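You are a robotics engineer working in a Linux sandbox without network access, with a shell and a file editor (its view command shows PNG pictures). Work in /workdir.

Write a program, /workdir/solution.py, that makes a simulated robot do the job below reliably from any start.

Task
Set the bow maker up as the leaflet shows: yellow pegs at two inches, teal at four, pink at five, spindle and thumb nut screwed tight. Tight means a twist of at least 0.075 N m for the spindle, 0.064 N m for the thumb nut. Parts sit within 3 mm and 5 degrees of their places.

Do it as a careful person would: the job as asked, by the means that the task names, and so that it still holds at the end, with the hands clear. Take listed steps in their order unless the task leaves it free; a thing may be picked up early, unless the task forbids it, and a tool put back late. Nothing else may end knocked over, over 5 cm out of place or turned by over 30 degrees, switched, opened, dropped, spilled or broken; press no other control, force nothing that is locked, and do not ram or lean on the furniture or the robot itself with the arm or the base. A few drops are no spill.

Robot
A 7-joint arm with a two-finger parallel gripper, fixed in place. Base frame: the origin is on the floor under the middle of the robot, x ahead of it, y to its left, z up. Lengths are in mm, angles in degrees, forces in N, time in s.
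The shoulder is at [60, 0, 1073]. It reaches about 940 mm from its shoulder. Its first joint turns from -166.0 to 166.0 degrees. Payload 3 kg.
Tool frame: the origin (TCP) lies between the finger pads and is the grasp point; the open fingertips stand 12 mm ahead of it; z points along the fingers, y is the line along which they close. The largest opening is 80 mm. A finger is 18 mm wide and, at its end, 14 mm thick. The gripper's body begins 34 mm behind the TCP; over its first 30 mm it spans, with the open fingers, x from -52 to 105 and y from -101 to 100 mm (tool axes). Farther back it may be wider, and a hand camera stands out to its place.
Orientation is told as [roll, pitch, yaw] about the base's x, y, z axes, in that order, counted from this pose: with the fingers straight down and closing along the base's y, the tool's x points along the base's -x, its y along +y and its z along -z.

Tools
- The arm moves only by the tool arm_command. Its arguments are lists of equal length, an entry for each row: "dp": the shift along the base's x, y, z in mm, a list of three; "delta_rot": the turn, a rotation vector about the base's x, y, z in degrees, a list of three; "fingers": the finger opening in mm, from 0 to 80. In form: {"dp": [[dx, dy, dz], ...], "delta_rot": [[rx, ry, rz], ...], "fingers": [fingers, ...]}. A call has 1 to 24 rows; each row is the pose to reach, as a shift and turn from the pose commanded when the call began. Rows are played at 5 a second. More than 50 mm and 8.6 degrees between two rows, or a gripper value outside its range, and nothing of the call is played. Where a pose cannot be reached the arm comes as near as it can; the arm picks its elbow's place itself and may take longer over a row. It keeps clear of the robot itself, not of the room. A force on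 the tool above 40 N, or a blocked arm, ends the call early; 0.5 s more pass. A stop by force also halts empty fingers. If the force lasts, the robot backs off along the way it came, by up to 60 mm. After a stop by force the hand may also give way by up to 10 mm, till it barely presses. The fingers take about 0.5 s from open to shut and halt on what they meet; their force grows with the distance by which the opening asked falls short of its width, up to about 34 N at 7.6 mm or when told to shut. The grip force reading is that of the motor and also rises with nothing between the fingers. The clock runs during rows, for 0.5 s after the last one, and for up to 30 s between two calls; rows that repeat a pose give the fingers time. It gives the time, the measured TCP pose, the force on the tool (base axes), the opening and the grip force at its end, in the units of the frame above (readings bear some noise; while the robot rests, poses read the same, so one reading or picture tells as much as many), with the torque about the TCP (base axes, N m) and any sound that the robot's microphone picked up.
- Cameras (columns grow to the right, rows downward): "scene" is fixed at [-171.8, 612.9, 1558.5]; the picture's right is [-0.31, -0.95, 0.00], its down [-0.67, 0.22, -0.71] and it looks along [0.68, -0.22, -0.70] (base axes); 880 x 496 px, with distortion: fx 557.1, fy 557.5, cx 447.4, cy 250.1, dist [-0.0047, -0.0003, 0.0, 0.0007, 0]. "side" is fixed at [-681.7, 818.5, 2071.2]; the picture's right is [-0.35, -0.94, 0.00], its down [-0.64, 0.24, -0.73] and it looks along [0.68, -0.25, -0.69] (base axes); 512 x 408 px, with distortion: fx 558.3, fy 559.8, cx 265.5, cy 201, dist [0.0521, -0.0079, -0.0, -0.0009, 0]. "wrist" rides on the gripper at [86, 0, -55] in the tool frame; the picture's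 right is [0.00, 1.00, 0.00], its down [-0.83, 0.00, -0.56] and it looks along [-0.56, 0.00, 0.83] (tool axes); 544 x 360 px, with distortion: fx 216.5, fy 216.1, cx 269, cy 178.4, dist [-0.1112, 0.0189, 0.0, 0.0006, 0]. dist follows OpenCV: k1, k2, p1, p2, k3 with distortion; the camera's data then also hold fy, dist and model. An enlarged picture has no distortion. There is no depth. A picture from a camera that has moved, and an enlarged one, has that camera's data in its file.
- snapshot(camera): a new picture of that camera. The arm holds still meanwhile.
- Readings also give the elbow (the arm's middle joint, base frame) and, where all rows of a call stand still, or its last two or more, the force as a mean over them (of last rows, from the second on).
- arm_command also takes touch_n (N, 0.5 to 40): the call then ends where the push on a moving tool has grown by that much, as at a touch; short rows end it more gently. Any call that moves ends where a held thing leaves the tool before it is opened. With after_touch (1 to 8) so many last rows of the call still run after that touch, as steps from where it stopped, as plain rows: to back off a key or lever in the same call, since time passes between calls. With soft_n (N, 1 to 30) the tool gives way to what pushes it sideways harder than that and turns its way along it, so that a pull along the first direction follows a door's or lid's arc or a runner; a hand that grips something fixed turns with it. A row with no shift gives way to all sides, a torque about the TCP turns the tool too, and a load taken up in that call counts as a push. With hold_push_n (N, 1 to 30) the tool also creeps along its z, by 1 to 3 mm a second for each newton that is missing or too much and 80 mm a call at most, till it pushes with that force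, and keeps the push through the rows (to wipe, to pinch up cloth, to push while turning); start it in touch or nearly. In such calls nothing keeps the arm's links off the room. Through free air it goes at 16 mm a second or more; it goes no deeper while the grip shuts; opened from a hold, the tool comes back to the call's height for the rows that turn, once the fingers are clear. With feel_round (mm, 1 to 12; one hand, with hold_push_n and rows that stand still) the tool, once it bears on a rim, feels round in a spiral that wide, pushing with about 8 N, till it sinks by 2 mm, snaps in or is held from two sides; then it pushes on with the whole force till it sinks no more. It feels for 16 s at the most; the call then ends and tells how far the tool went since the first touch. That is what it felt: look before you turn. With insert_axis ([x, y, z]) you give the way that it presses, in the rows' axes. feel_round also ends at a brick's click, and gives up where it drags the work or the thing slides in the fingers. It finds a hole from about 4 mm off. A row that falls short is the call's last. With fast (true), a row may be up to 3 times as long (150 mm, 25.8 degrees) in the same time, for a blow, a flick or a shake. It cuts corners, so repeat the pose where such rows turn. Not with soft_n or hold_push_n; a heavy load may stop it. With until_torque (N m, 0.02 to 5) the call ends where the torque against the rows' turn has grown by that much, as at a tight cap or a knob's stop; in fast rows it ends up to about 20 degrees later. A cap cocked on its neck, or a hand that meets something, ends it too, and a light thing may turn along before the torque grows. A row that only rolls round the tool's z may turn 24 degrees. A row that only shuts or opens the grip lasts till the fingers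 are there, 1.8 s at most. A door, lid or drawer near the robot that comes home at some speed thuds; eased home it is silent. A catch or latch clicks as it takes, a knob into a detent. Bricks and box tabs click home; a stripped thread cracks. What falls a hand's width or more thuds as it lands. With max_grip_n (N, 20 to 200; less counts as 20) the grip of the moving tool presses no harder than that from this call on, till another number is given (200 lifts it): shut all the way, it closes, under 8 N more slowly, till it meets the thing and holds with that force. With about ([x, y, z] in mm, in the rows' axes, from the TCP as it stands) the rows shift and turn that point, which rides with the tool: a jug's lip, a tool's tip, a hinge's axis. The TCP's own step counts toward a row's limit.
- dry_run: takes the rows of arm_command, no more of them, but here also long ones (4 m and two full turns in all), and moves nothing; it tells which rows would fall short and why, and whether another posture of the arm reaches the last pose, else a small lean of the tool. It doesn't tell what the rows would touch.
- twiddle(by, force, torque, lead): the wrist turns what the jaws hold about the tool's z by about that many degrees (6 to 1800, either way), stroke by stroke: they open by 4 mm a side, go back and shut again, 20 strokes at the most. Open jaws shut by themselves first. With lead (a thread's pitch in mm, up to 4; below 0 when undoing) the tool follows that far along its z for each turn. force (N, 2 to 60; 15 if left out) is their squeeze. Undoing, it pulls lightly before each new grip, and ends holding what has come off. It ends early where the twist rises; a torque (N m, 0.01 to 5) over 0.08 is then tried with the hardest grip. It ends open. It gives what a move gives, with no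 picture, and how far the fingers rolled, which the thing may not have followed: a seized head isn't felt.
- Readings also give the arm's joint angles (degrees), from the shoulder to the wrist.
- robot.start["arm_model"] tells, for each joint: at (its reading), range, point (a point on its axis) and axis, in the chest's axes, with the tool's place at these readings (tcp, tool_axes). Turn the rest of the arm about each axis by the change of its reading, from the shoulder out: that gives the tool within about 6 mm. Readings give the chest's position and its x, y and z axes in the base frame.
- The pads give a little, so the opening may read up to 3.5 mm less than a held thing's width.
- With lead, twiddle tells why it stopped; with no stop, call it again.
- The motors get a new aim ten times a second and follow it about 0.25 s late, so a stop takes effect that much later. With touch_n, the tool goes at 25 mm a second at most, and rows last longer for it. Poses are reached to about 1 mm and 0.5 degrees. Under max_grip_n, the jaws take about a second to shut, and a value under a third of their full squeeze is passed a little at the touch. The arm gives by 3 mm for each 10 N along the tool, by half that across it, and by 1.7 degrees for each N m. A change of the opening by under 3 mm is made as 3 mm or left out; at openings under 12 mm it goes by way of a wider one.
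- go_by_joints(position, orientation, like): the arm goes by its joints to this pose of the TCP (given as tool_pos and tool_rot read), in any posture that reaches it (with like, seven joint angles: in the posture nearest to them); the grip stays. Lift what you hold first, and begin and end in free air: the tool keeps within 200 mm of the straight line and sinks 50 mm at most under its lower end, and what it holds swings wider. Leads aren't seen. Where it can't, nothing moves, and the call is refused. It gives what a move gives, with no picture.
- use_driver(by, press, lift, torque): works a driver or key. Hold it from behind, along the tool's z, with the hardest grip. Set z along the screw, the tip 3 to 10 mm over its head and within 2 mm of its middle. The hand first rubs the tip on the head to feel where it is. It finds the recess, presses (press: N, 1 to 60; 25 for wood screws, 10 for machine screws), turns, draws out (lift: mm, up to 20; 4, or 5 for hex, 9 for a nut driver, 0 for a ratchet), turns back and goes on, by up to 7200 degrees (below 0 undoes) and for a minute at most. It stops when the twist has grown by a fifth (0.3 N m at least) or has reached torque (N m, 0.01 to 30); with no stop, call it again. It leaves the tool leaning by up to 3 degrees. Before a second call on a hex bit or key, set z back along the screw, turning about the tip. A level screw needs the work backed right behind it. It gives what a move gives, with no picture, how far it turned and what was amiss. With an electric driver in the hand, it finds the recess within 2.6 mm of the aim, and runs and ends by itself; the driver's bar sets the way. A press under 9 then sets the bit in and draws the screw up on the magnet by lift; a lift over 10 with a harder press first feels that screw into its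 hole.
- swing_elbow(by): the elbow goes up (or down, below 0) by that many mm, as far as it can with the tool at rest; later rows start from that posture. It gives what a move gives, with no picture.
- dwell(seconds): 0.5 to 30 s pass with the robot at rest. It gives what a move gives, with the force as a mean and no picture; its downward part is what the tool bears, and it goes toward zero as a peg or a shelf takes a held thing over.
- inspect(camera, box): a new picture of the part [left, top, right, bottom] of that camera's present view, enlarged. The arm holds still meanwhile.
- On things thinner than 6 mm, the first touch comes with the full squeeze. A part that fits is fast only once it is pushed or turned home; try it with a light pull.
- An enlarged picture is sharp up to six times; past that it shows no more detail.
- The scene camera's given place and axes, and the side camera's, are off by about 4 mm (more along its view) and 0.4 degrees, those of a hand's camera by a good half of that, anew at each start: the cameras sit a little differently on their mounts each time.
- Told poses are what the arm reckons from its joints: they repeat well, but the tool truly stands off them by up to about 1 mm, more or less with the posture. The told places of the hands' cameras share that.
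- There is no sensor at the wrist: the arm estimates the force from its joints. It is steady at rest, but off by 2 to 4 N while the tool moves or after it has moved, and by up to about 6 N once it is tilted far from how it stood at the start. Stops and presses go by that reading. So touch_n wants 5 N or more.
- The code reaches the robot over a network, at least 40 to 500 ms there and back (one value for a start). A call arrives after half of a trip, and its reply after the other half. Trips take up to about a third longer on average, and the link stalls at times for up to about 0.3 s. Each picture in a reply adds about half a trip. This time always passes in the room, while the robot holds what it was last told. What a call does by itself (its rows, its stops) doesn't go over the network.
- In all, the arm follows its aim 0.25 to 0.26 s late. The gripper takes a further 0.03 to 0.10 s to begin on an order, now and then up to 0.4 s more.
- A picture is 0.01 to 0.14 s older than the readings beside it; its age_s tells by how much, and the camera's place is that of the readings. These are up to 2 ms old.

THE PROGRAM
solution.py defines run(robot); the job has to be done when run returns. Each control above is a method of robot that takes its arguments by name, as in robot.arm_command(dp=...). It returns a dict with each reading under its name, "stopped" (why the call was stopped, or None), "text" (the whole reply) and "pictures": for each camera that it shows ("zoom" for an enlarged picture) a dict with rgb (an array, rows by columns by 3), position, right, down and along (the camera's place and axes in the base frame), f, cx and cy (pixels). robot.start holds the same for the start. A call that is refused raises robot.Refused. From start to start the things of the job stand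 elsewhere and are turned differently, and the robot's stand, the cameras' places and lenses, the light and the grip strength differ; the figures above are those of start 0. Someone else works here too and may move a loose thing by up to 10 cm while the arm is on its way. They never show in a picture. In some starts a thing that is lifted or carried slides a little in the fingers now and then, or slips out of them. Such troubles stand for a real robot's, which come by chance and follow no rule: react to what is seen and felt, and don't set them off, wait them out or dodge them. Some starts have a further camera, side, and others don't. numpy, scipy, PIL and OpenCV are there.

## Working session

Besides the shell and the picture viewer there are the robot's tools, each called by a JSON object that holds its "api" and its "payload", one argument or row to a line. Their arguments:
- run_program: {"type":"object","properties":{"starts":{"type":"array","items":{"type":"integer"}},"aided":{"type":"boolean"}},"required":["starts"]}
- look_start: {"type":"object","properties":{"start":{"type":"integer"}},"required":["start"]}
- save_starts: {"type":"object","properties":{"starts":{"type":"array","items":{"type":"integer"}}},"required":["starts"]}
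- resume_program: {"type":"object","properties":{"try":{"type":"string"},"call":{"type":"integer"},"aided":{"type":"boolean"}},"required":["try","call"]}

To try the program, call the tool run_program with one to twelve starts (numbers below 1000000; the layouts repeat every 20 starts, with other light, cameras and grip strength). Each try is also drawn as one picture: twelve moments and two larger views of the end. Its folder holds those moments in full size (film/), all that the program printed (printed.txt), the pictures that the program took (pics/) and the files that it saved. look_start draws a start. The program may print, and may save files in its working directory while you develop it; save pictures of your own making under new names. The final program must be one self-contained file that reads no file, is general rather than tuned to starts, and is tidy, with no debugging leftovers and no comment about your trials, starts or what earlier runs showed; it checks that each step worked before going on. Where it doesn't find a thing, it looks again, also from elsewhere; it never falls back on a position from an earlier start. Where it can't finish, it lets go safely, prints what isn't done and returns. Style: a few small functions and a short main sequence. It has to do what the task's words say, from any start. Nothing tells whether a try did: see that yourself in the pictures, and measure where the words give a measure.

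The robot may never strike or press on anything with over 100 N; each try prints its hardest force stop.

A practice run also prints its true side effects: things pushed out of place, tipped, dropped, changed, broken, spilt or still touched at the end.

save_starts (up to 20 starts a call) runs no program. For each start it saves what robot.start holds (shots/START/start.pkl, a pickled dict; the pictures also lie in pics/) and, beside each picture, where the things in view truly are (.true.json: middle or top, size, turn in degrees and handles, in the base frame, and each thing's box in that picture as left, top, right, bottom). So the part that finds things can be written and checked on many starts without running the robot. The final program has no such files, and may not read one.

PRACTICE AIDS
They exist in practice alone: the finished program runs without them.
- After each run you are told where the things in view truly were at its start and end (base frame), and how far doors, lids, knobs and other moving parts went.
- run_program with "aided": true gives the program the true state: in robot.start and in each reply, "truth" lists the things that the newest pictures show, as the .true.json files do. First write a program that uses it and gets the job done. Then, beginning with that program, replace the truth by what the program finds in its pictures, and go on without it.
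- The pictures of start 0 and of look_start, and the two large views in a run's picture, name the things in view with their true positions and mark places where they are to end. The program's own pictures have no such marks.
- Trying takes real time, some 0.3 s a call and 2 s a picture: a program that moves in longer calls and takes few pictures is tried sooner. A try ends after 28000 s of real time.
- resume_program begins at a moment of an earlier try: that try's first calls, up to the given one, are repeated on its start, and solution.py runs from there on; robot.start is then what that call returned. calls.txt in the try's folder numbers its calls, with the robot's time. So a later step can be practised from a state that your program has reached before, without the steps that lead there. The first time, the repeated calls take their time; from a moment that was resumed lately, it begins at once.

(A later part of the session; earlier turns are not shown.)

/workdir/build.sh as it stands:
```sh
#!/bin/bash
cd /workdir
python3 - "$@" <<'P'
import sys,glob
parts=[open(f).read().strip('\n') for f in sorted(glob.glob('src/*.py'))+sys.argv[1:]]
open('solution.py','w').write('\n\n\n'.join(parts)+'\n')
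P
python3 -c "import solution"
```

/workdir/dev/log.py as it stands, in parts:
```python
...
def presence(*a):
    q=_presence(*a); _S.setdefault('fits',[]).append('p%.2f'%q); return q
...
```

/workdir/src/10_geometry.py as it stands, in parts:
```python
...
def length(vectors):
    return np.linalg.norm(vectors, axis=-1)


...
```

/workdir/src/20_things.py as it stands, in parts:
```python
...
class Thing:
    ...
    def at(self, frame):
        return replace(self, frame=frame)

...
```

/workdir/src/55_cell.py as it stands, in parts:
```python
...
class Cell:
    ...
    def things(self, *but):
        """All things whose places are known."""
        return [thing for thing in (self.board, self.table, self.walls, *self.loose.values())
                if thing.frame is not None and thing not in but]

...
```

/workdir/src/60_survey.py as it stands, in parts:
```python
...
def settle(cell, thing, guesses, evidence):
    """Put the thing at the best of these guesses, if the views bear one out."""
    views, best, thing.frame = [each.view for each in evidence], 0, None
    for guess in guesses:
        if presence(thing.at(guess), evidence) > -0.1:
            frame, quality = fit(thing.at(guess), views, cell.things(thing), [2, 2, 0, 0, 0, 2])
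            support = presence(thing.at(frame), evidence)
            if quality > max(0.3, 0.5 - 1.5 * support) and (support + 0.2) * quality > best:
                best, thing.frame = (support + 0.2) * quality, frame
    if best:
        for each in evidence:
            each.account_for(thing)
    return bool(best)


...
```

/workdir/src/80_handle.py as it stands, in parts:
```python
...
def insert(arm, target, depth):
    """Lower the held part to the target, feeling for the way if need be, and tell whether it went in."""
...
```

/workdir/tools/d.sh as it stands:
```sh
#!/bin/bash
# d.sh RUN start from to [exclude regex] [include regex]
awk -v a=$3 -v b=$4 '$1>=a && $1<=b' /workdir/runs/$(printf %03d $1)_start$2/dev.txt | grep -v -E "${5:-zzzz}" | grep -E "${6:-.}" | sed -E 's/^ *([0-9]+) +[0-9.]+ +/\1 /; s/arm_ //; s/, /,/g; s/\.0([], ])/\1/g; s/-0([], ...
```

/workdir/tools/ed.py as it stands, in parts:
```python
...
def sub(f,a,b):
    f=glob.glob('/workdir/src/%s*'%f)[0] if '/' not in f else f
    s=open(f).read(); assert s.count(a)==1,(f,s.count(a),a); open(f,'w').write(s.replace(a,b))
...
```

```bash
cd /workdir && cat src/80_handle.py src/90_main.py dev/log.py dev/drop.py
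```

```text
# ---------------------------------------------------------------- taking a part and putting it down

HOVER = 14.0        # from how high a held part is lined up with its hole
FIRST_TURN = 220.0  # of a threaded part, before the fingers let go of it

# How far a part may have shifted and turned since it was last seen, from the likeliest case on.
AT_REST = ([2, 2, 0.1, 0.1, 0.1, 2], [8, 8, 0.1, 0.1, 0.1, 10], [3, 3, 3, 4, 4, 4], [7, 7, 5, 8, 8, 8])
IN_HAND = ([0.6, 0.3, 0.5, 0.3, 0.4, 1], [0.6, 0.3, 12, 0.3, 0.6, 0.5], [2, 0.3, 3, 1, 4, 1], [5, 0.3, 12, 1, 14, 1])
IN_PLACE = ([1, 1, 2, 1.5, 1.5, 2], [2, 2, 9, 2, 2, 3])


def measure(cell, part, views, doubts, pivot=None):
    """Correct the part's pose by close-ups, by no more than they call for."""
    others, best = cell.things(part), (0.42, None)
    pivot = pose(part.place) if pivot is None else pivot
    for doubt, handicap in zip(doubts, (0, 0.02, 0.08, 0.11)):
        for guess in itertools.islice(sweep(part, views[0], doubt, pivot), 4) if max(doubt) > 4 else [part.frame]:
            frame, quality = fit(part.at(guess), views, others, np.minimum(doubt, 3), pivot)
            score = quality - handicap - 0.003 * length(frame[:3, 3] - part.place)
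            best = max(best, (score, frame), key=lambda each: each[0])
    if best[1] is None:
        part.fixed = False
        raise Failure(f"the {part.name} is not where it should be")
    part.frame = best[1]


def check_colour(cell, part, view):
    core = part.body[0]
    tints = tint_of(sample(view.rgb, view.project(apply(part.frame, [core.filling(80)])))) - cell.table_tint
    if core.colour in PEG_INCHES and core.colour != max(PEG_INCHES, key=lambda each: likeness(tints, each).mean()):
        part.frame = None
        raise Failure(f"this is not the {part.name}")


def is_seated(cell, part, aside=2.2, above=2.0, tilt=4.0):
    miss = inverse(cell.seat(part)) @ part.frame
    return length(miss[:2, 3]) < aside and abs(miss[2, 3]) < above and tilt_of(miss) < tilt


def top_of(part):
    return apply(part.frame, part.at(np.eye(4)).outline()[:, 2].max() * Z)


def check_seat(cell, part):
    """Look at the part from two sides, and tell whether it is in its seat."""
    height, views = max(95, top_of(part)[2] - cell.board.place[2] + 42), []
    for side in (-45, 45):
        travel(cell, over_board(cell, *part.seat[:2], height) @ spin(side * Z))
        views.append(cell.close_up(part, border=16))
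    measure(cell, part, views, IN_PLACE)
    board, _ = fit(cell.board, views, cell.things(cell.board), [0.6, 0.6, 0.4, 0, 0, 0])
    part.frame = cell.board.frame @ inverse(board) @ part.frame
    return is_seated(cell, part)


def press_home(cell, part):
    """Push a part that sticks in its hole down with the tips of the shut fingers."""
    arm, room = cell.arm, Room(cell.things(part))
    touch = max((upright(top_of(part) + 12 * Z, roll) for roll in (-45, -15, -75, 15, -105, 45)),
                key=lambda tool: room.clearance(hand(raised(tool, -HOLE_DEPTH), 0)))
    travel(cell, raised(touch, 25))
    arm.open(0)
    arm.move(raised(touch, 4))
    arm.feel(pressing(raised(touch, cell.seat(part)[2, 3] - part.place[2]), 30), force=35, step=2)
    arm.move(raised(touch, 30))
    arm.open(part.width + 10)


def depth_of(cell, part, frame):
    """How far the part has to rise from this pose to be free of what it stands in or on."""
    room = Room(cell.things(part))
    return next((lift for lift in range(80, 0, -1) if room.clearance(part.at(raised(frame, lift))) < 0.5), 0)


def approach(cell, part, plan):
    """Bring the open hand before the part, and tell whether the plan holds good from close by."""
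    standoff = plan.source @ plan.grip @ pose(-STANDOFF * Z)
    travel(cell, raised(standoff, 50))
    if anything_moved(cell):
        raise Failure("something has been moved")
    cell.arm.opening, part.frame = plan.opening, plan.source
    from_above = cell.close_up(part)
    cell.arm.move(standoff)
    measure(cell, part, [cell.close_up(part), from_above], AT_REST)
    check_colour(cell, part, from_above)
    clearance = Room(cell.things(part)).clearance(hand(part.frame @ plan.grip, plan.opening))
    return clearance > 0 and gap(part.frame, plan.source) < 20


def take(cell, part, plan):
    arm, grasp = cell.arm, part.frame @ plan.grip
    arm.move(grasp @ pose(-40 * Z))
    if arm.feel(grasp, force=10):
        raise Failure(f"the hand met something on its way to the {part.name}")
    arm.shut(part.squeeze)
    if abs(arm.width - plan.width + 1) > 3.5:
        raise Failure(f"the fingers missed the {part.name}")
    miss = inverse(grasp) @ arm.tool
    arm.held, arm.grip = part, plan.grip @ pose(miss[:3, 3] * [1, 0, 1], turn_of(miss) * Y)
    lift(cell, part)


def lift(cell, part):
    arm = cell.arm
    if arm.feel(raised(arm.tool, depth_of(cell, part, part.frame) + HOVER), force=32, step=5):
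        arm.open(arm.opening)
        raise Failure(f"the {part.name} did not come up")


def line_up(cell, part, target):
    """See how the part sits in the fingers, and where its target is from here."""
    arm = cell.arm
    view = cell.close_up(part, border=HOVER + 6)
    measure(cell, part, [view], IN_HAND, arm.tool)
    arm.grip = inverse(part.frame) @ arm.tool
    foot = [*target[:2, 3], part.at(target).outline()[:, 2].min()]
    base = min(cell.things(part), key=lambda thing: thing.distance(foot))
    frame, _ = fit(base, [view], cell.things(base), [0.6, 0.6, 0, 0, 0, 0])
    return frame @ inverse(base.frame) @ target


def insert(arm, target, depth):
    """Lower the held part to the target, feeling for the way if need be, and tell whether it went in."""
    part, floor = arm.held, target[2, 3]
    entered = 1.5 if part.is_ring else max(depth - 3, 1.5)
    arm.feel(raised(target, entered - 3) @ arm.grip, step=2.5)
    if part.place[2] > floor + entered and depth > 3:
        arm.follow([arm.tool] * 2, hold_push_n=9, feel_round=5, insert_axis=[0, 0, -1])
        target = placed(target, [*part.place[:2], floor])
    if part.place[2] > floor + entered + 1 and depth > 3:
        return False
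    for force in (8, 18):
        if part.place[2] > floor + 1 and entered > 1.5:
            arm.feel(pressing(target @ arm.grip, force), force, step=2)
    arm.follow([raised(target, part.place[2] - floor) @ arm.grip])
    return True


def start_thread(arm, target):
    """Press the held part lightly on its thread and turn it, and tell whether it then resists a pull."""
    arm.feel(raised(target, -2) @ arm.grip, force=6, step=1.5)
    for _ in range(2):
        axis = pose(arm.held.place)
        arm.follow([axis @ spin(-turn * Z) @ inverse(axis) @ arm.tool for turn in np.linspace(7, FIRST_TURN / 2, 15)],
                   hold_push_n=6)
    pressed = arm.tool
    arm.follow(between(pressed, raised(pressed, 5), step=1))
    return arm.tool[2, 3] < pressed[2, 3] + 1.5


def put(cell, part, plan):
    """Carry the held part to the plan's target and bring it in. Tell whether it is there; if not, it is still held."""
    arm, target, threaded = cell.arm, plan.target, plan.final and part.pitch
    if threaded:
        target = target @ spin((FIRST_TURN / 2 - lean_and_roll(target @ arm.grip)[1]) * Z)
    depth = depth_of(cell, part, target)
    travel(cell, raised(target, depth + HOVER) @ arm.grip)
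    aim = line_up(cell, part, target)
    if gap(arm.grip, plan.grip) > 5:
        return False
    arm.move(raised(aim, depth + 5) @ arm.grip)
    if not (start_thread(arm, aim) if threaded else insert(arm, aim, depth)):
        lift(cell, part)
        return False
    arm.open(arm.opening)
    part.frame = cell.seat(part) if plan.final and not threaded else aim
    arm.back_off(STANDOFF)
    if not plan.final:
        measure(cell, part, [cell.close_up(part, border=20)], AT_REST)
    return True
# ---------------------------------------------------------------- the steps

def get_bearings(cell):
    find_board(cell)
    calibrate(cell)
    survey(cell)


def is_home(cell, part):
    """Whether the part is in its seat, once pressed down if it sticks on its way there."""
    if cell.arm.held or not is_seated(cell, part, aside=6, above=HOLE_DEPTH, tilt=15):
        return False
    for _ in range(3):
        if check_seat(cell, part):
            return True
        in_hole = is_seated(cell, part, aside=5, above=HOLE_DEPTH - 2, tilt=8) and not (part.is_ring or part.pitch)
        if not in_hole or part.place[2] < cell.seat(part)[2, 3] + 1.5:
            break
        press_home(cell, part)
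    return False


def bring(cell, part):
    """Bring the part to its seat or onto its thread, by way of other places if it has to be taken anew."""
    for _ in range(9):
        if is_home(cell, part):
            return
        plan = choose_move(cell, part)
        if not cell.arm.held and approach(cell, part, plan):
            take(cell, part, plan)
        if cell.arm.held and put(cell, part, plan) and plan.final and part.pitch:
            return
    raise Failure(f"the {part.name} did not come to its seat")


def tighten(cell, part):
    """Screw the part down until it is tight."""
    arm = cell.arm
    grasp = upright(part.place + max(part.holds) * Z, 70)
    arm.open(part.width + 10)
    travel(cell, raised(grasp, STANDOFF))
    measure(cell, part, [cell.close_up(part)], AT_REST)
    grasp = upright(apply(part.frame, max(part.holds) * Z), 70)
    if arm.feel(grasp, force=10):
        raise Failure(f"the hand met something on its way to the {part.name}")
    for torque in (0.11, 0.11, 0.11, 0.11, 0.095, 0.085):
        reply = cell.robot.twiddle(by=1000, lead=part.pitch, torque=torque, force=40)
        tight = arm.note(reply) and reply["fingers rolled"] < 120
        if tight:
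            break
    arm.open(part.width + 10)
    part.frame = raised(part.frame, arm.tool[2, 3] - grasp[2, 3])
    arm.back_off(STANDOFF)
    if not check_seat(cell, part) or not tight:
        raise Failure(f"the {part.name} is not tight yet")


def mount(cell, part):
    if cell.mishaps or part.frame is None:
        survey(cell)
    if part.frame is None:
        raise Failure(f"the {part.name} was not found")
    if not part.fixed:
        bring(cell, part)
    part.fixed = True
    if part.pitch:
        tighten(cell, part)
    part.frame = cell.seat(part)


def set_aside(cell):
    if cell.arm.held:
        put(cell, cell.arm.held, choose_move(cell, cell.arm.held, to_seat=False))


def carry_to_free_spot(cell):
    arm = cell.arm
    if arm.held:
        travel(cell, pose(free_spots(cell, arm.held)[0][:3, 3] + 90 * Z - arm.held.place) @ arm.tool)


def let_go(cell):
    if cell.arm.held:
        cell.arm.feel(raised(cell.arm.tool, -250))
    cell.arm.open(cell.arm.opening)
    cell.arm.back_off(STANDOFF)


def withdraw(cell):
    """Take the hand up and away from the work, and the arm into its usual posture."""
    rest = upright(SHOULDER + 400 * unit((cell.board.place - SHOULDER) * [1, 1, 0]), -MID_ROLL)
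    if not attempt(travel, cell, rest):
        cell.arm.follow(between(cell.arm.tool, placed(cell.arm.tool, [*cell.arm.tool[:2, 3], rest[2, 3]])))
    if gap(cell.arm.tool, rest) > 10 or max(abs(cell.arm.joints[2]), abs(cell.arm.joints[4])) > 45:
        cell.arm.straighten(rest)


def attempt(step, cell, *details):
    """Do a step, and tell whether it worked."""
    try:
        step(cell, *details)
    except (Failure, cell.robot.Refused) as failure:
        print(failure)
        return False
    return True


def persist(cell, part):
    """Mount the part, freeing the hand and beginning again where that fails, and tell whether it is done."""
    cell.mishaps = []
    for _ in range(8):
        if attempt(mount, cell, part):
            return True
        cell.mishaps.append(cell.arm.tool)
        for step in (set_aside, carry_to_free_spot, let_go, withdraw):
            attempt(step, cell)
    return False


def run(robot):
    cell = Cell(robot)
    to_do = list(cell.parts)
    if any(attempt(get_bearings, cell) for _ in range(3)):
        while to_do and persist(cell, to_do[0]):
            to_do.pop(0)
        attempt(withdraw, cell)
    print("Not done: " + ", ".join(part.name for part in to_do) if to_do else "The bow maker is set up.")
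# ======== development only
import pickle as _pk, time as _tm, traceback as _tb
_L=[]; _S=dict(clock=0,truth=None,n=0,cell=None)
def _say(*a): print('%4d %6.1f'%(_S['n'],_S['clock']),*a,file=_F)
def _r(v,k=1): return np.round(np.asarray(v,float),k).tolist()
class _Proxy:
    def __init__(s,r): s._r=r; s.start=r.start; s.Refused=r.Refused
    def __getattr__(s,name):
        def call(**k):
            who='/'.join(f.name for f in _tb.extract_stack()[:-1] if f.name in _WHO)
            try: r=getattr(s._r,name)(**k)
            except s.Refused as e: _say(who,name,'REFUSED',str(e)[:200]); raise
            _S['n']+=1; _S['clock']=r.get('clock',_S['clock'])
            if r.get('truth'): _S['truth']=r['truth']
            if 'tool_pos' in r:
                err=''
                if name=='arm_command': err='err %s'%_r(np.array(r['tool_pos'])-_S['cell'].arm.tool[:3,3]-k['dp'][-1])
                _say('  ',who,name[:4],len(k.get('dp',())),r['tool_pos'],r['tool_rot'],err,'F',r['force'],'w',r['gripper_width'],'j7',r['joint angles'][6],r.get('fingers rolled',''),('STOP '+r['stopped'][:110]) if r['stopped'] else '',('SOUND '+str(r['sound'])) if r.get('sound') else '',*[l[:200] for l in r['text'].split('\n') if any(w in l for w in('out of reach','felt','feel'))])
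            elif name=='dry_run' and r.get('would fall short'): _say('   dry_run short',str(r['would fall short'])[:120])
            return r
        return call
_WHO={'find_board','calibrate','survey','approach','take','put','travel','insert','start_thread','tighten','let_go','check_seat','press_home','withdraw','set_aside','lift','feel','open','shut','back_off'}
def _keep(view,tag,**k):
    c=_S['cell']; p=dict(view.picture); p['png']=cv2.imencode('.png',p.pop('rgb'))[1]
    _L.append(dict(p,tag=tag,cam=view.frame,tool=view.hand.frame,width=c.arm.width,n=_S['n'],truth=_S['truth'],tint=c.table_tint,mount=c.mount,
      state={t.name:(t.frame,t.fixed) for t in c.things()},table=[(s.middle,s.half) for s in c.table.solids],**k))
_measure=measure
def measure(cell,part,views,doubts,axes=None):
    kind={id(AT_REST):'rest',id(IN_HAND):'hand',id(IN_PLACE):'place'}.get(id(doubts),'other'); before=part.frame
    [_keep(view,kind+' '+part.name,part=part.name,kind=kind,after=before) for view in views]; _S['fits']=[]
    try: _measure(cell,part,views,doubts,axes)
    finally:
        _L[-1]['after']=part.frame; A=(np.eye(4) if axes is None else axes)[:3,:3]; t=''
        if _S['truth']:
            mid=apply(part.frame,[0,0,29.5*(part.name=='spindle')]); e=min((mid-x['centre'] for x in _S['truth'] if x['name'].split()[-1]==part.name.split()[-1]),key=length,default=None)
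            t='vs truth %s'%(None if e is None else _r(e))
        _say('MEASURE',kind,part.name,'d',_r((part.place-before[:3,3])@A),_r(turn_of(part.frame@inverse(before))@A),'q',_S['fits'][:1],max(_S['fits'],default=0),'#',int(np.argmax(_S['fits']+[0])),t)
_fit=fit
def fit(*a,**k):
    f,q=_fit(*a,**k); _S.setdefault('fits',[]).append(round(float(q),2)); return f,q
_presence=presence
def presence(*a):
    q=_presence(*a); _S.setdefault('fits',[]).append('p%.2f'%q); return q
_check_seat=check_seat
def check_seat(cell,part):
    ok=_check_seat(cell,part); m=inverse(cell.seat(part))@part.frame; _say('SEAT',part.name,ok,_r(m[:3,3]),_r(tilt_of(m))); return ok
_line_up=line_up
def line_up(cell,part,target):
    aim=_line_up(cell,part,target); _say('AIM',_r(aim[:3,3]-target[:3,3],2),_S['fits'][-1]); return aim
_choose_move=choose_move
def choose_move(cell,part,**k):
    t=_tm.process_time(); plan=_choose_move(cell,part,**k); fin=plan.final; f=lambda T:'%d/%d'%(length(lean_and_roll(T)[0]),lean_and_roll(T)[1])
    _say('PLAN',part.name,'final' if fin else 'stopover','cost %.1f'%plan.cost,'grip',_r(plan.grip[:3,3]),f(plan.source@plan.grip),'>',f(plan.target@plan.grip),'%.1fs'%(_tm.process_time()-t)); return plan
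_take_stock=take_stock
def take_stock(cell,views):
    for v in views[-4:]: _keep(v,'survey')
    old={n:t.frame for n,t in cell.loose.items()}; _take_stock(cell,views)
    _say('STOCK',{n:None if t.frame is None else _r(t.place,0) for n,t in cell.loose.items() if t.frame is None or (old[n] is None and any(o is not None for o in old.values())) or (old[n] is not None and length(old[n][:3,3]-t.place)>3)})
_view=Cell.view
def _v(self,points=None):
    v=_view(self,points)
    if _tb.extract_stack()[-2].name=='anything_moved': _keep(v,'wide')
    return v
Cell.view=_v
_init=Cell.__init__
def _i(self,robot): _S['cell']=self; _init(self,robot)
Cell.__init__=_i
import builtins as _b
def print(*a,**k):
    if 'file' not in k: _say('PRINT',*a); a=('%d'%_S['n'],*a)
    _b.print(*a,**k)
def _judge(robot):
    c=_S['cell']; T=robot.snapshot(camera='wrist').get('truth')
    if not T: return
    bad=[]; worst=np.zeros(2)
    for p in c.parts:
        xs=[x for x in T if x['name'].split()[-1]==p.name.split()[-1]]
        if p.name.endswith('peg'):
            if len(xs)==6: k=list(PEG_INCHES).index(p.name.split()[1]); xs=xs[2*k:2*k+2]
            else: bad.append('pegs?')
        if not xs: bad.append(p.name+'?'); continue
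        want=apply(c.seat(p),[0,0,29.5*(p.name=='spindle')]); x=min(xs,key=lambda x:length(want-x['centre'])); m=[length(want-x['centre']),min(x['tilt'],180-x['tilt']) if p.two_ended else x['tilt']]
        worst=np.maximum(worst,m)
        if m[0]>2.5 or m[1]>3: bad.append((p.name,_r(x['centre']-want),x['tilt']))
    print('JUDGE',_r(worst),bad)
_run=run
def run(robot):
    global _F
    _F=open('dev.txt','w',buffering=1)
    try: _run(_Proxy(robot)); _judge(robot)
    finally: _pk.dump(_L,open('log.pkl','wb')); _say('END cpu',round(_tm.process_time()))
# ======== development only: open the fingers in mid-carry
_D=dict(rng=None,count={})
_travel=travel
def travel(cell,goal):
    arm=cell.arm
    if _D['rng'] is None: _D['rng']=np.random.default_rng(int(abs(cell.board.place).sum()*1000))
    rng=_D['rng']
    if not arm.held or _D['count'].get(arm.held.name,0)>=1+(arm.held.name=='spindle') or rng.random()>0.6: return _travel(cell,goal)
    stops=[]; arm.move=lambda g,step=40: stops.append(g)
    try: _travel(cell,goal)
    finally: del arm.move
    path=[t for leg in zip([arm.tool,*stops],stops) for t in between(*leg,step=30)]
    arm.follow(path[:1+rng.integers(len(path))]); part=arm.held; _D['count'][part.name]=_D['count'].get(part.name,0)+1
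    at=_r(apply(inverse(cell.board.frame),part.place),0); arm.open(arm.opening); part.frame=None
    raise Failure('DROP %s %s'%(part.name,at))
_attempt=attempt
class _Lost(Exception): pass
def attempt(step,cell,*d):
    if step is mount and len(cell.mishaps)>=5: raise _Lost()
    try: step(cell,*d)
    except (Failure,cell.robot.Refused) as f:
        _say('PRINT',f)
        if 'was not found' in str(f): raise _Lost()
        return False
    return True
_persist=persist
def persist(cell,part):
    try: return _persist(cell,part)
    except _Lost:
        print('LOST',part.name); part.fixed=True
        if part.frame is None: part.frame=pose((0,0,-500))
        if part.name=='spindle': cell.skip=True
        return True
_mount=mount
def mount(cell,part):
    if not (part.is_ring and getattr(cell,'skip',0)): _mount(cell,part)
```

```bash
cd /workdir && for s in 12 13 14 15 17 19; do echo "== $s"; W=170 tools/d.sh 22 $s 0 3000 zzz 'PRINT|STOCK|END' ; done
```

```text
== 12
33 STOCK {}
76 PRINT DROP spindle [63,-5,44]
94 STOCK {'spindle': [638,287,776]}
132 PRINT DROP spindle [-177,-5,49]
150 STOCK {'spindle': None}
162 STOCK {'spindle': None}
174 STOCK {'spindle': None}
174 PRINT the spindle was not found
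174 PRINT LOST spindle
188 PRINT DROP ribbon guide [-372,26,68]
205 STOCK {'ribbon guide': [375,588,785]}
224 PRINT the arm stopped short: out of reach
256 STOCK {'ribbon guide': None}
268 STOCK {'ribbon guide': None}
280 STOCK {'ribbon guide': None}
280 PRINT the ribbon guide was not found
280 PRINT LOST ribbon guide
294 PRINT DROP far dowel [0,11,67]
311 STOCK {'far dowel': [628,315,811]}
344 PRINT DROP near dowel [174,64,82]
361 STOCK {'near dowel': [790,229,799]}
451 PRINT the right yellow peg slipped out of the fingers
468 STOCK {'right yellow peg': [723,52,746]}
521 PRINT the arm stopped short: out of reach
531 PRINT DROP left teal peg [-170,-40,69]
549 STOCK {'left teal peg': [842,161,775],'wooden disc': [515,220,745]}
582 PRINT something has been moved
599 STOCK {'right teal peg': [468,402,797]}
613 PRINT DROP right teal peg [-176,-40,99]
630 STOCK {'right teal peg': [465,440,768]}
640 PRINT the fingers missed the right teal peg
657 STOCK {'right teal peg': [530,384,768]}
702 PRINT DROP left pink peg [107,-62,148]
719 STOCK {'left pink peg': [818,125,775]}
756 PRINT the right pink peg is not where it should be
774 STOCK {'right pink peg': [531,396,777]}
796 PRINT DROP right pink peg [126,-1,39]
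813 STOCK {'right pink peg': [711,217,777]}
821 PRINT The bow maker is set up.
821 PRINT JUDGE [302.4,98] [('spindle',[53.3,-193.2,-47.3],98),('cork washer',[-118.7,99.8,-9.8],0),('reel',[-52.7,-151.2,-37.8],0),('wooden disc',[45.3,-231.2,-77.8],0),
821 END cpu 340
== 13
33 STOCK {}
53 PRINT DROP spindle [-116,-9,47]
70 STOCK {'spindle': [500,408,776]}
185 PRINT DROP reel [-99,-145,123]
202 STOCK {'reel': [411,310,759]}
252 PRINT DROP wooden disc [-262,-33,85]
269 STOCK {'wooden disc': [341,539,744]}
313 PRINT DROP thumb nut [-77,-50,77]
330 STOCK {'thumb nut': [487,357,752]}
427 PRINT the thumb nut is not tight yet
444 STOCK {}
464 PRINT the thumb nut is not tight yet
481 STOCK {}
501 PRINT the thumb nut is not tight yet
518 STOCK {}
538 PRINT the thumb nut is not tight yet
542 PRINT LOST thumb nut
556 PRINT DROP ribbon guide [-227,28,159]
573 STOCK {'ribbon guide': [423,565,764]}
668 PRINT DROP far dowel [179,30,82]
685 STOCK {'far dowel': [738,208,798]}
719 PRINT the near dowel is not where it should be
736 STOCK {'near dowel': [732,239,798]}
750 PRINT DROP near dowel [51,2,89]
767 STOCK {'near dowel': None}
779 STOCK {'near dowel': None}
791 STOCK {'near dowel': [421,633,744]}
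797 PRINT there is no room to move the near dowel
813 STOCK {'near dowel': None}
825 STOCK {'near dowel': [676,300,744]}
831 PRINT there is no room to move the near dowel
847 STOCK {'near dowel': None}
859 STOCK {'near dowel': None}
871 STOCK {'near dowel': None}
871 PRINT the near dowel was not found
871 PRINT LOST near dowel
888 PRINT DROP left yellow peg [227,-22,65]
906 STOCK {'left yellow peg': [728,166,774]}
955 PRINT DROP right yellow peg [308,-74,122]
972 STOCK {'right yellow peg': [761,79,774]}
1023 PRINT DROP left teal peg [44,-25,123]
1040 STOCK {'left teal peg': [769,157,774]}
1078 PRINT the right teal peg is not where it should be
1095 STOCK {'right teal peg': [572,342,767]}
1101 PRINT there is no room to move the right teal peg
1117 STOCK {}
1123 PRINT there is no room to move the right teal peg
1139 STOCK {}
1145 PRINT there is no room to move the right teal peg
1161 STOCK {}
1167 PRINT there is no room to move the right teal peg
1171 PRINT LOST right teal peg
1186 PRINT DROP left pink peg [-128,1,97]
1203 STOCK {'left pink peg': [759,114,774]}
1237 PRINT something has been moved
1254 STOCK {'right pink peg': [495,432,776]}
1269 PRINT DROP right pink peg [-110,0,154]
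1286 STOCK {'right pink peg': None}
1298 STOCK {'right pink peg': None}
1310 STOCK {'right pink peg': None}
1310 PRINT the right pink peg was not found
1310 PRINT LOST right pink peg
1312 PRINT The bow maker is set up.
1312 PRINT JUDGE [238.8,90] [('near dowel',[16.1,14.8,0.8],1),('right teal peg',[-83.1,71.3,-8.2],90),('left pink peg',[5.3,-16.6,-8.2],90),('right pink peg',[-174,163.3,
1312 END cpu 636
== 14
33 STOCK {}
100 PRINT DROP spindle [-122,-2,48]
117 STOCK {'spindle': [694,21,754]}
124 PRINT there is no room to move the spindle
140 STOCK {}
147 PRINT there is no room to move the spindle
163 STOCK {}
170 PRINT there is no room to move the spindle
186 STOCK {}
193 PRINT there is no room to move the spindle
197 PRINT LOST spindle
211 PRINT DROP ribbon guide [-357,10,68]
228 STOCK {'ribbon guide': [566,235,784]}
361 PRINT the right yellow peg slipped out of the fingers
379 STOCK {'right yellow peg': [454,-405,774]}
402 PRINT DROP right yellow peg [283,-99,78]
419 STOCK {'right yellow peg': None}
431 STOCK {'right yellow peg': None}
443 STOCK {'right yellow peg': None}
443 PRINT the right yellow peg was not found
443 PRINT LOST right yellow peg
458 PRINT DROP left teal peg [-102,1,148]
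476 STOCK {'left teal peg': [554,-25,767]}
580 PRINT DROP right teal peg [102,0,44]
598 STOCK {'right teal peg': [567,-203,767]}
696 PRINT The bow maker is set up.
696 PRINT JUDGE [366.8,98] [('spindle',[131.6,-41.4,-46.7],98),('cork washer',[-24.4,163.6,-9.2],0),('reel',[-148.4,-333.4,-37.2],0),('wooden disc',[-153.4,56.6,-77.2],0)
696 END cpu 335
== 15
33 STOCK {}
51 PRINT DROP spindle [-138,78,46]
68 STOCK {'spindle': None}
80 STOCK {'spindle': None}
92 STOCK {'spindle': None}
92 PRINT the spindle was not found
92 PRINT LOST spindle
136 PRINT DROP far dowel [155,45,147]
153 STOCK {'far dowel': [796,264,798]}
195 PRINT DROP near dowel [109,36,82]
212 STOCK {'near dowel': [758,293,798]}
293 PRINT DROP right yellow peg [51,0,58]
310 STOCK {'right yellow peg': [715,310,767]}
384 PRINT DROP left teal peg [146,-28,148]
401 STOCK {'left teal peg': [799,252,745]}
407 PRINT there is no room to move the left teal peg
423 STOCK {}
429 PRINT there is no room to move the left teal peg
445 STOCK {}
451 PRINT there is no room to move the left teal peg
467 STOCK {}
473 PRINT there is no room to move the left teal peg
477 PRINT LOST left teal peg
552 PRINT DROP right pink peg [206,-9,58]
569 STOCK {'right pink peg': [565,432,776]}
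600 PRINT The bow maker is set up.
600 PRINT JUDGE [468.1,72] [('spindle',[99.6,-18.7,-32.5],72),('cork washer',[-117.4,40.3,-9],0),('reel',[221.6,-410.7,-37],0),('wooden disc',[240.6,-93.7,-77],0),('thumb
600 END cpu 265
== 17
33 STOCK {}
52 PRINT DROP spindle [-62,-2,47]
69 STOCK {'spindle': [532,293,776]}
95 PRINT DROP spindle [53,-51,49]
113 STOCK {'spindle': [572,161,754],'wooden disc': [503,189,745]}
225 PRINT DROP cork washer [-263,-39,111]
242 STOCK {'cork washer': [345,454,742]}
321 PRINT DROP wooden disc [-1,-117,16]
338 STOCK {'wooden disc': [501,188,745]}
382 PRINT DROP thumb nut [-66,-69,77]
399 STOCK {'thumb nut': [478,279,747]}
460 PRINT DROP ribbon guide [-160,-6,106]
477 STOCK {'ribbon guide': [470,383,787]}
540 PRINT DROP near dowel [0,-10,147]
557 STOCK {'near dowel': [578,264,801]}
610 PRINT DROP right yellow peg [125,31,58]
627 STOCK {'right yellow peg': [696,205,797]}
704 PRINT DROP right teal peg [129,8,57]
721 STOCK {'right teal peg': [682,185,777]}
769 PRINT DROP left pink peg [-76,-20,149]
786 STOCK {'left pink peg': [803,95,775]}
823 PRINT the right pink peg is not where it should be
840 STOCK {'right pink peg': [495,360,777]}
855 PRINT DROP right pink peg [-42,0,154]
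872 STOCK {'right pink peg': [665,403,746]}
878 PRINT there is no room to move the right pink peg
894 STOCK {}
900 PRINT there is no room to move the right pink peg
916 STOCK {}
922 PRINT there is no room to move the right pink peg
926 PRINT LOST right pink peg
928 PRINT The bow maker is set up.
928 PRINT JUDGE [205,0] [('left pink peg',[21.7,-49.9,16.3],0),('right pink peg',[-158.1,129.4,16.3],0)]
928 END cpu 368
== 19
33 STOCK {}
34 PRINT there is no room to move the spindle
50 STOCK {}
89 PRINT DROP spindle [-148,-48,67]
107 STOCK {'spindle': [353,389,754],'reel': [349,348,760]}
124 PRINT DROP spindle [-147,-131,77]
142 STOCK {'spindle': [342,389,754]}
226 PRINT DROP cork washer [-223,-16,110]
243 STOCK {'cork washer': [347,476,742]}
293 PRINT DROP reel [-133,-141,122]
310 STOCK {'reel': [360,378,760]}
360 PRINT DROP wooden disc [43,-137,24]
377 STOCK {'wooden disc': [483,249,745]}
420 PRINT the thumb nut slipped out of the fingers
437 STOCK {'thumb nut': [503,285,747]}
455 PRINT DROP thumb nut [-112,-43,94]
472 STOCK {'thumb nut': [440,427,769]}
557 PRINT DROP far dowel [201,0,171]
574 STOCK {'far dowel': [720,201,799]}
607 PRINT something has been moved
624 STOCK {'near dowel': None}
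636 STOCK {'near dowel': [75,671,799]}
636 PRINT there is no room to move the near dowel
652 STOCK {'near dowel': None}
664 STOCK {'near dowel': None}
676 STOCK {'near dowel': None}
676 PRINT the near dowel was not found
676 PRINT LOST near dowel
750 PRINT DROP left teal peg [121,-27,123]
767 STOCK {'left teal peg': [658,139,775]}
804 PRINT the right teal peg is not where it should be
822 STOCK {'right teal peg': [615,272,797]}
836 PRINT DROP right teal peg [112,-14,45]
853 STOCK {'right teal peg': [618,290,797]}
899 PRINT DROP left pink peg [-102,-9,123]
916 STOCK {'left pink peg': [687,109,775]}
948 PRINT something has been moved
965 STOCK {'right pink peg': [460,467,777]}
997 PRINT The bow maker is set up.
997 PRINT JUDGE [54.6,90] [('near dowel',[14.5,14.9,0.2],1),('left pink peg',[43.8,-31.5,-8.8],90)]
997 END cpu 385
```

```bash
cd /workdir && cat tools/d.sh exp/rl.py exp/tr.py exp/u3.py exp/u4.py tools/ed.py; ls runs | tail -20; df -h . | tail -1
```

```text
#!/bin/bash
# d.sh RUN start from to [exclude regex] [include regex]
awk -v a=$3 -v b=$4 '$1>=a && $1<=b' /workdir/runs/$(printf %03d $1)_start$2/dev.txt | grep -v -E "${5:-zzzz}" | grep -E "${6:-.}" | sed -E 's/^ *([0-9]+) +[0-9.]+ +/\1 /; s/arm_ //; s/, /,/g; s/\.0([], ])/\1/g; s/-0([], ])/0\1/g; s/ +$//; s/stopped in row ([0-9]+): the force on the tool changed by as much as was asked;[a-z ]*/touch@\1 /' | cut -c1-${W:-200}
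from ds import *
def entry(e):
    p=dict(e,rgb=cv2.imdecode(e['png'],1))
    class F: start=dict(tool_pos=[0,0,0],tool_rot=[0,0,0],gripper_width=80,stopped=None,**{"joint angles":[0]*7}); dry_run=lambda s,**k:{}
    c=Cell(F()); c.table.solids=[Solid(m,h,False,'table') for m,h in e['table']]; c.table_tint=e['tint']; c.mount=e['mount']; c.arm.tool=e['tool']; c.arm.width=e['width']
    for t in [c.board,c.table,*c.loose.values()]:
        if t.name in e['state']: t.frame,t.fixed=e['state'][t.name]
    return c,View(p,e['cam'],hand(e['tool'],e['width']))
if __name__=='__main__':
    import re
    ims=[]
    for s,L in logs(sys.argv[1]):
        for e in L:
            if re.search(sys.argv[2],e['tag']+'#%d#'%e['n']):
                c,v=entry(e); T=[]
                if 'part' in e: p=c.loose[e['part']]; T=[p.at(e['after'])]; O=c.things(p)
                else: T=[t for t in c.things(c.table)]; O=[]
                ims.append(label(draw(v,T if len(sys.argv)<7 else [],O),'%d/%d %s'%(s,e['n'],e['tag'])))
    print(len(ims)); mont(ims[:24],sys.argv[3],int(sys.argv[4]),int(sys.argv[5]))
# tr.py RUN[:starts] regex : when did the truth of things change
from rl import *
import re
for s,L in logs(sys.argv[1]):
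    last={}
    for e in L:
        now={}
        for x in e['truth'] or []:
            if re.search(sys.argv[2],x['name']): now.setdefault(x['name'],[]).append(x)
        for n,xs in now.items():
            for x in xs:
                if all(length(np.subtract(x['centre'],y))>1.5 for y in last.get(n,[])):
                    if n in last and e['n']>45: print(s,e['n'],e['tag'],'|',n,x['centre'],x.get('tilt'),x['yaw'])
                    last.setdefault(n,[]).append(x['centre'])
from rl import *
for s,L in logs(sys.argv[1]):
    n=int(sys.argv[2]); E=[e for e in L if e['tag']=='survey' and e['n']==n]; c,_=entry(E[0]); V=[entry(e)[1] for e in E]
    loose=[t for t in c.loose.values() if not t.fixed]; ev=[Evidence(v,c.table_tint,c.things(*loose)) for v in V]
    for t in loose:
        if t.frame is None: continue
        f,q=fit(t,V,c.things(t),[2,2,0,0,0,2]); print(t.name,'p %.2f q %.2f'%(presence(t,ev),q),[e.gain(t).round().tolist() for e in ev] if t.name==sys.argv[3] else '')
        for e in ev: e.account_for(t)
from rl import *
ims=[]
for a in sys.argv[2:]:
  r,n,name=a.split('/')
  for s,L in logs(r):
    E=[e for e in L if e['tag']=='survey' and e['n']==int(n)]
    for e in E:
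        c,v=entry(e); P=[x['centre'] for q in L if q['n']>=int(n) for x in q['truth'] or [] if x['name'].split()[-1]==name][0]
        u=v.project(P).astype(int); im=np.pad(v.rgb[...,::-1].astype(np.uint8),((600,600),(600,600),(0,0)))[u[1]+550:u[1]+650,u[0]+550:u[0]+650]
        if im.size==30000: ims.append(cv2.resize(im,(250,250),interpolation=cv2.INTER_CUBIC))
mont(ims,sys.argv[1],4,250)
import glob
def sub(f,a,b):
    f=glob.glob('/workdir/src/%s*'%f)[0] if '/' not in f else f
    s=open(f).read(); assert s.count(a)==1,(f,s.count(a),a); open(f,'w').write(s.replace(a,b))
def fn(f,name,new):
    """replace a top-level function"""
    import re
    f=glob.glob('/workdir/src/%s*'%f)[0]; s=open(f).read()
    m=re.search(r'^def %s\(.*?(?=\n\n\n|\n*\Z)'%name,s,re.S|re.M); assert m,name
    open(f,'w').write(s[:m.start()]+new.strip('\n')+s[m.end():])
019_start13
019_start2
019_start4
019_start9
020_start0
020_start4
021_start10
021_start2
021_start3
021_start5
021_start6
021_start7
021_start8
021_start9
022_start12
022_start13
022_start14
022_start15
022_start17
022_start19
/dev/vda        252G  4.2G   78G   6% /
```

```bash
cd /workdir && python3 - <<'P'
import sys; sys.path.insert(0,'tools')
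from ed import *
sub('60','''    views, best, thing.frame = [each.view for each in evidence], 0, None
    for guess in guesses:
        if presence(thing.at(guess), evidence) > -0.1:
''','''    views, best, thing.frame = [each.view for each in evidence], 0, None
    for guess in guesses:
        vacant = all(length(other.place - guess[:3, 3]) > 5 for other in cell.things())
        if vacant and presence(thing.at(guess), evidence) > -0.1:
''')
P
./build.sh; W=230 tools/d.sh 22 13 395 470 'travel' | head -50; for s in 12 13 14 15 17 19; do W=120 tools/d.sh 22 $s 0 3000 zzz 'SEAT.*dowel'; done
```

```text
399 MEASURE hand thumb nut d [-0.6,-0.3,0.3] [0,0.1,0] q [0.86] 0.89 # 5 vs truth [-1.6,0.2,-0.3]
399 AIM [-0.83,-0.05,0] 0.75
400 put 2 [432.6,486.8,861.8] [-0.1,0.3,-152.1] err [1,-0.3,0.5] F [-0.4,1.3,-0.1] w 24.6 j7 -113.7
401 put/start_thread/feel 10 [431.5,487.2,848.3] [0.1,0,-152.4] err [-0.1,0.1,0] F [0.1,0.9,-1.5] w 24.6 j7 -113.3
402 put/start_thread 15 [431.2,487.2,844.8] [0.1,-0.6,97.1] err [0.4,0.5,-3.5] F [1.8,1.5,3] w 24.6 j7 -4
403 put/start_thread 15 [431.3,487.5,844.7] [0.2,-0.3,-12.9] err [0.4,-0.7,-0.1] F [1.9,-0.5,5.5] w 24.6 j7 102.7
404 put/start_thread 6 [431.3,487.5,845] [0,-0.2,-12.7] err [0,0,-4.7] F [0.8,0.2,-1.6] w 24.6 j7 102.4
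405 put/open 1 [429.4,487.4,846.4] [0,-0.2,-12.7] err [-1.9,-0.1,1.4] F [-1.1,0.8,-0.1] w 35.6 j7 102.6
406 put/back_off 4 [429.2,487.7,901.3] [0,-0.2,-12.7] err [0,0.3,-0.1] F [-1,0.4,-0.4] w 35.6 j7 101
407 tighten/open 1 [429.2,487.8,901.2] [0,-0.2,-12.7] err [0,0.1,-0.1] F [-0.9,0.4,-0.4] w 35.6 j7 101
411 MEASURE rest thumb nut d [-0.7,0.5,-6.6] [-0.5,-0.9,0] q [0.65] 0.9 # 5 vs truth [-1.7,0.7,-1]
412 tighten/feel 16 [430.1,487.9,846.1] [-0.2,0.2,168] err [-0.1,0.1,0.1] F [-0.6,1.1,-0.4] w 35.6 j7 -74.1
413 tighten twid 0 [430.9,486.4,846.9] [0.3,0.8,67.6]  F [-0.5,0.8,-0.4] w 38.7 j7 -13.1 1000
414 tighten twid 0 [431,487.5,848.4] [-0.4,0.2,-33.1]  F [-1.5,-0.3,-0.3] w 38.7 j7 79.2 1000
415 tighten twid 0 [431.1,487.2,848.3] [-0.4,0.5,-84.1]  F [-1.6,0.2,-0.5] w 38.5 j7 118.8 950
416 tighten twid 0 [432,487.8,848.2] [-0.5,0.3,-85.2]  F [-0.5,0.1,0.1] w 38.7 j7 119.1 900
417 tighten twid 0 [431.7,486.9,849.5] [-0.1,-0.2,-75.7]  F [-1.3,0.2,-0.2] w 38.5 j7 118.7 890
418 tighten twid 0 [431.4,487.4,848.6] [0.1,0.5,-76.5]  F [-0.9,0.1,-0.2] w 38.5 j7 118.8 900
419 tighten/open 1 [431.4,487.4,848.6] [0.1,0.5,-76.5] err [0,0,0] F [-1,0.1,-0.2] w 35.4 j7 118.8
420 tighten/back_off 4 [431.4,486.2,903.8] [0.2,0.5,-76.5] err [0,-0.7,0.2] F [-0.5,-1,-0.8] w 35.4 j7 118.9
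427 MEASURE place thumb nut d [1.2,-0.6,-2] [0,0.6,0] q [0.87] 0.87 # 0 vs truth [-0.4,0,-0.4]
427 SEAT thumb nut True [-0.6,0.2,0] 0.6
427 PRINT the thumb nut is not tight yet
428 let_go/open 1 [431.7,487.4,887.5] [0.3,0,0.2] err [-0.1,0.1,0.1] F [-1.8,0.7,0.7] w 35.4 j7 47.2
429 let_go/back_off 4 [431.7,487.4,942.9] [0.3,0,0.2] err [0,0.3,0.4] F [-2.1,1.6,-0.5] w 35.4 j7 48.5
434 survey/open 1 [273.5,513.5,1001.1] [-0.2,0.3,45.2] err [0.2,-0.2,0.1] F [-1.5,0.4,-0.4] w 80.1 j7 22
444 STOCK {}
445 tighten/open 1 [717.9,66.4,1001.2] [-0.2,0.2,44.9] err [-0.1,0.3,-0.2] F [-1.9,0.9,-0.3] w 36.3 j7 -48.3
448 MEASURE rest thumb nut d [-0.4,0,0] [0,0,0] q [0.89] 0.92 # 5 vs truth [-0.8,0.7,-0.4]
449 tighten/feel 14 [431.2,488,846.9] [0,0.1,167.6] err [0,0.2,0.3] F [-0.9,0.2,0] w 36.3 j7 -115.4
450 tighten twid 0 [431,486.6,847] [0.2,-0.3,66.9]  F [-1.4,-0.3,-0.6] w 38.7 j7 -12.8 1000
451 tighten twid 0 [431.9,486.1,848] [0.1,0.2,-34.2]  F [0,0.5,-1] w 38.7 j7 79.6 1000
452 tighten twid 0 [431.5,486.2,849.1] [0.6,0.1,-84.9]  F [-0.9,0.6,-0.9] w 38.5 j7 118.8 950
453 tighten twid 0 [431.4,487.3,849.8] [0.9,-0.2,-75.6]  F [-1,0.6,-0.6] w 38.5 j7 118.7 890
454 tighten twid 0 [430.9,486.3,850.6] [0.7,-0.1,-76.3]  F [-1.2,0.9,-0.9] w 38.5 j7 118.8 900
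455 tighten twid 0 [431.3,487,850.4] [0.4,0.1,-76.7]  F [-0.9,0.6,-0.7] w 38.5 j7 118.7 900
456 tighten/open 1 [431.3,487,850.4] [0.4,0.1,-76.7] err [0,0,0] F [-1,0.5,-0.7] w 35.4 j7 118.7
457 tighten/back_off 4 [431.2,487.2,905.2] [0.4,0.1,-76.7] err [0.3,0.4,-0.2] F [-0.9,1.9,-0.4] w 35.4 j7 118.9
464 MEASURE place thumb nut d [0.8,-1.6,-3.6] [0,0.2,0] q [0.85] 0.85 # 0 vs truth [-0.9,0.1,-0.2]
464 SEAT thumb nut True [0.5,-0.3,0.2] 0.5
464 PRINT the thumb nut is not tight yet
465 let_go/open 1 [432.7,486.6,889] [-0.1,0,0.1] err [-0.1,0.1,0.1] F [-0.6,-0.2,-0.1] w 35.4 j7 46.8
466 let_go/back_off 4 [432.3,486.9,944.5] [-0.1,0,0.1] err [-0.4,0.2,0.5] F [-0.4,-0.5,-1.7] w 35.4 j7 48.3
317 SEAT far dowel False [-0.4,0.3,10.5] 0.8
330 SEAT far dowel True [0,0.6,0.3] 0.5
392 SEAT near dowel False [-0.9,1.8,4.5] 2.4
405 SEAT near dowel True [-0.2,1.9,0.3] 2.4
712 SEAT far dowel True [-0.1,0,-0.1] 0.4
286 SEAT far dowel True [-0.1,-0.2,-0.1] 0.5
314 SEAT near dowel True [0.2,0.5,0] 0.2
181 SEAT far dowel True [-0.1,0.4,0] 0.0
245 SEAT near dowel True [-0.4,-0.3,0] 0.4
525 SEAT far dowel True [0.1,-0.3,0.2] 0.3
563 SEAT near dowel True [-0.3,0.2,0.7] 0.3
603 SEAT far dowel True [0.1,-0.2,-0.1] 0.5
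```

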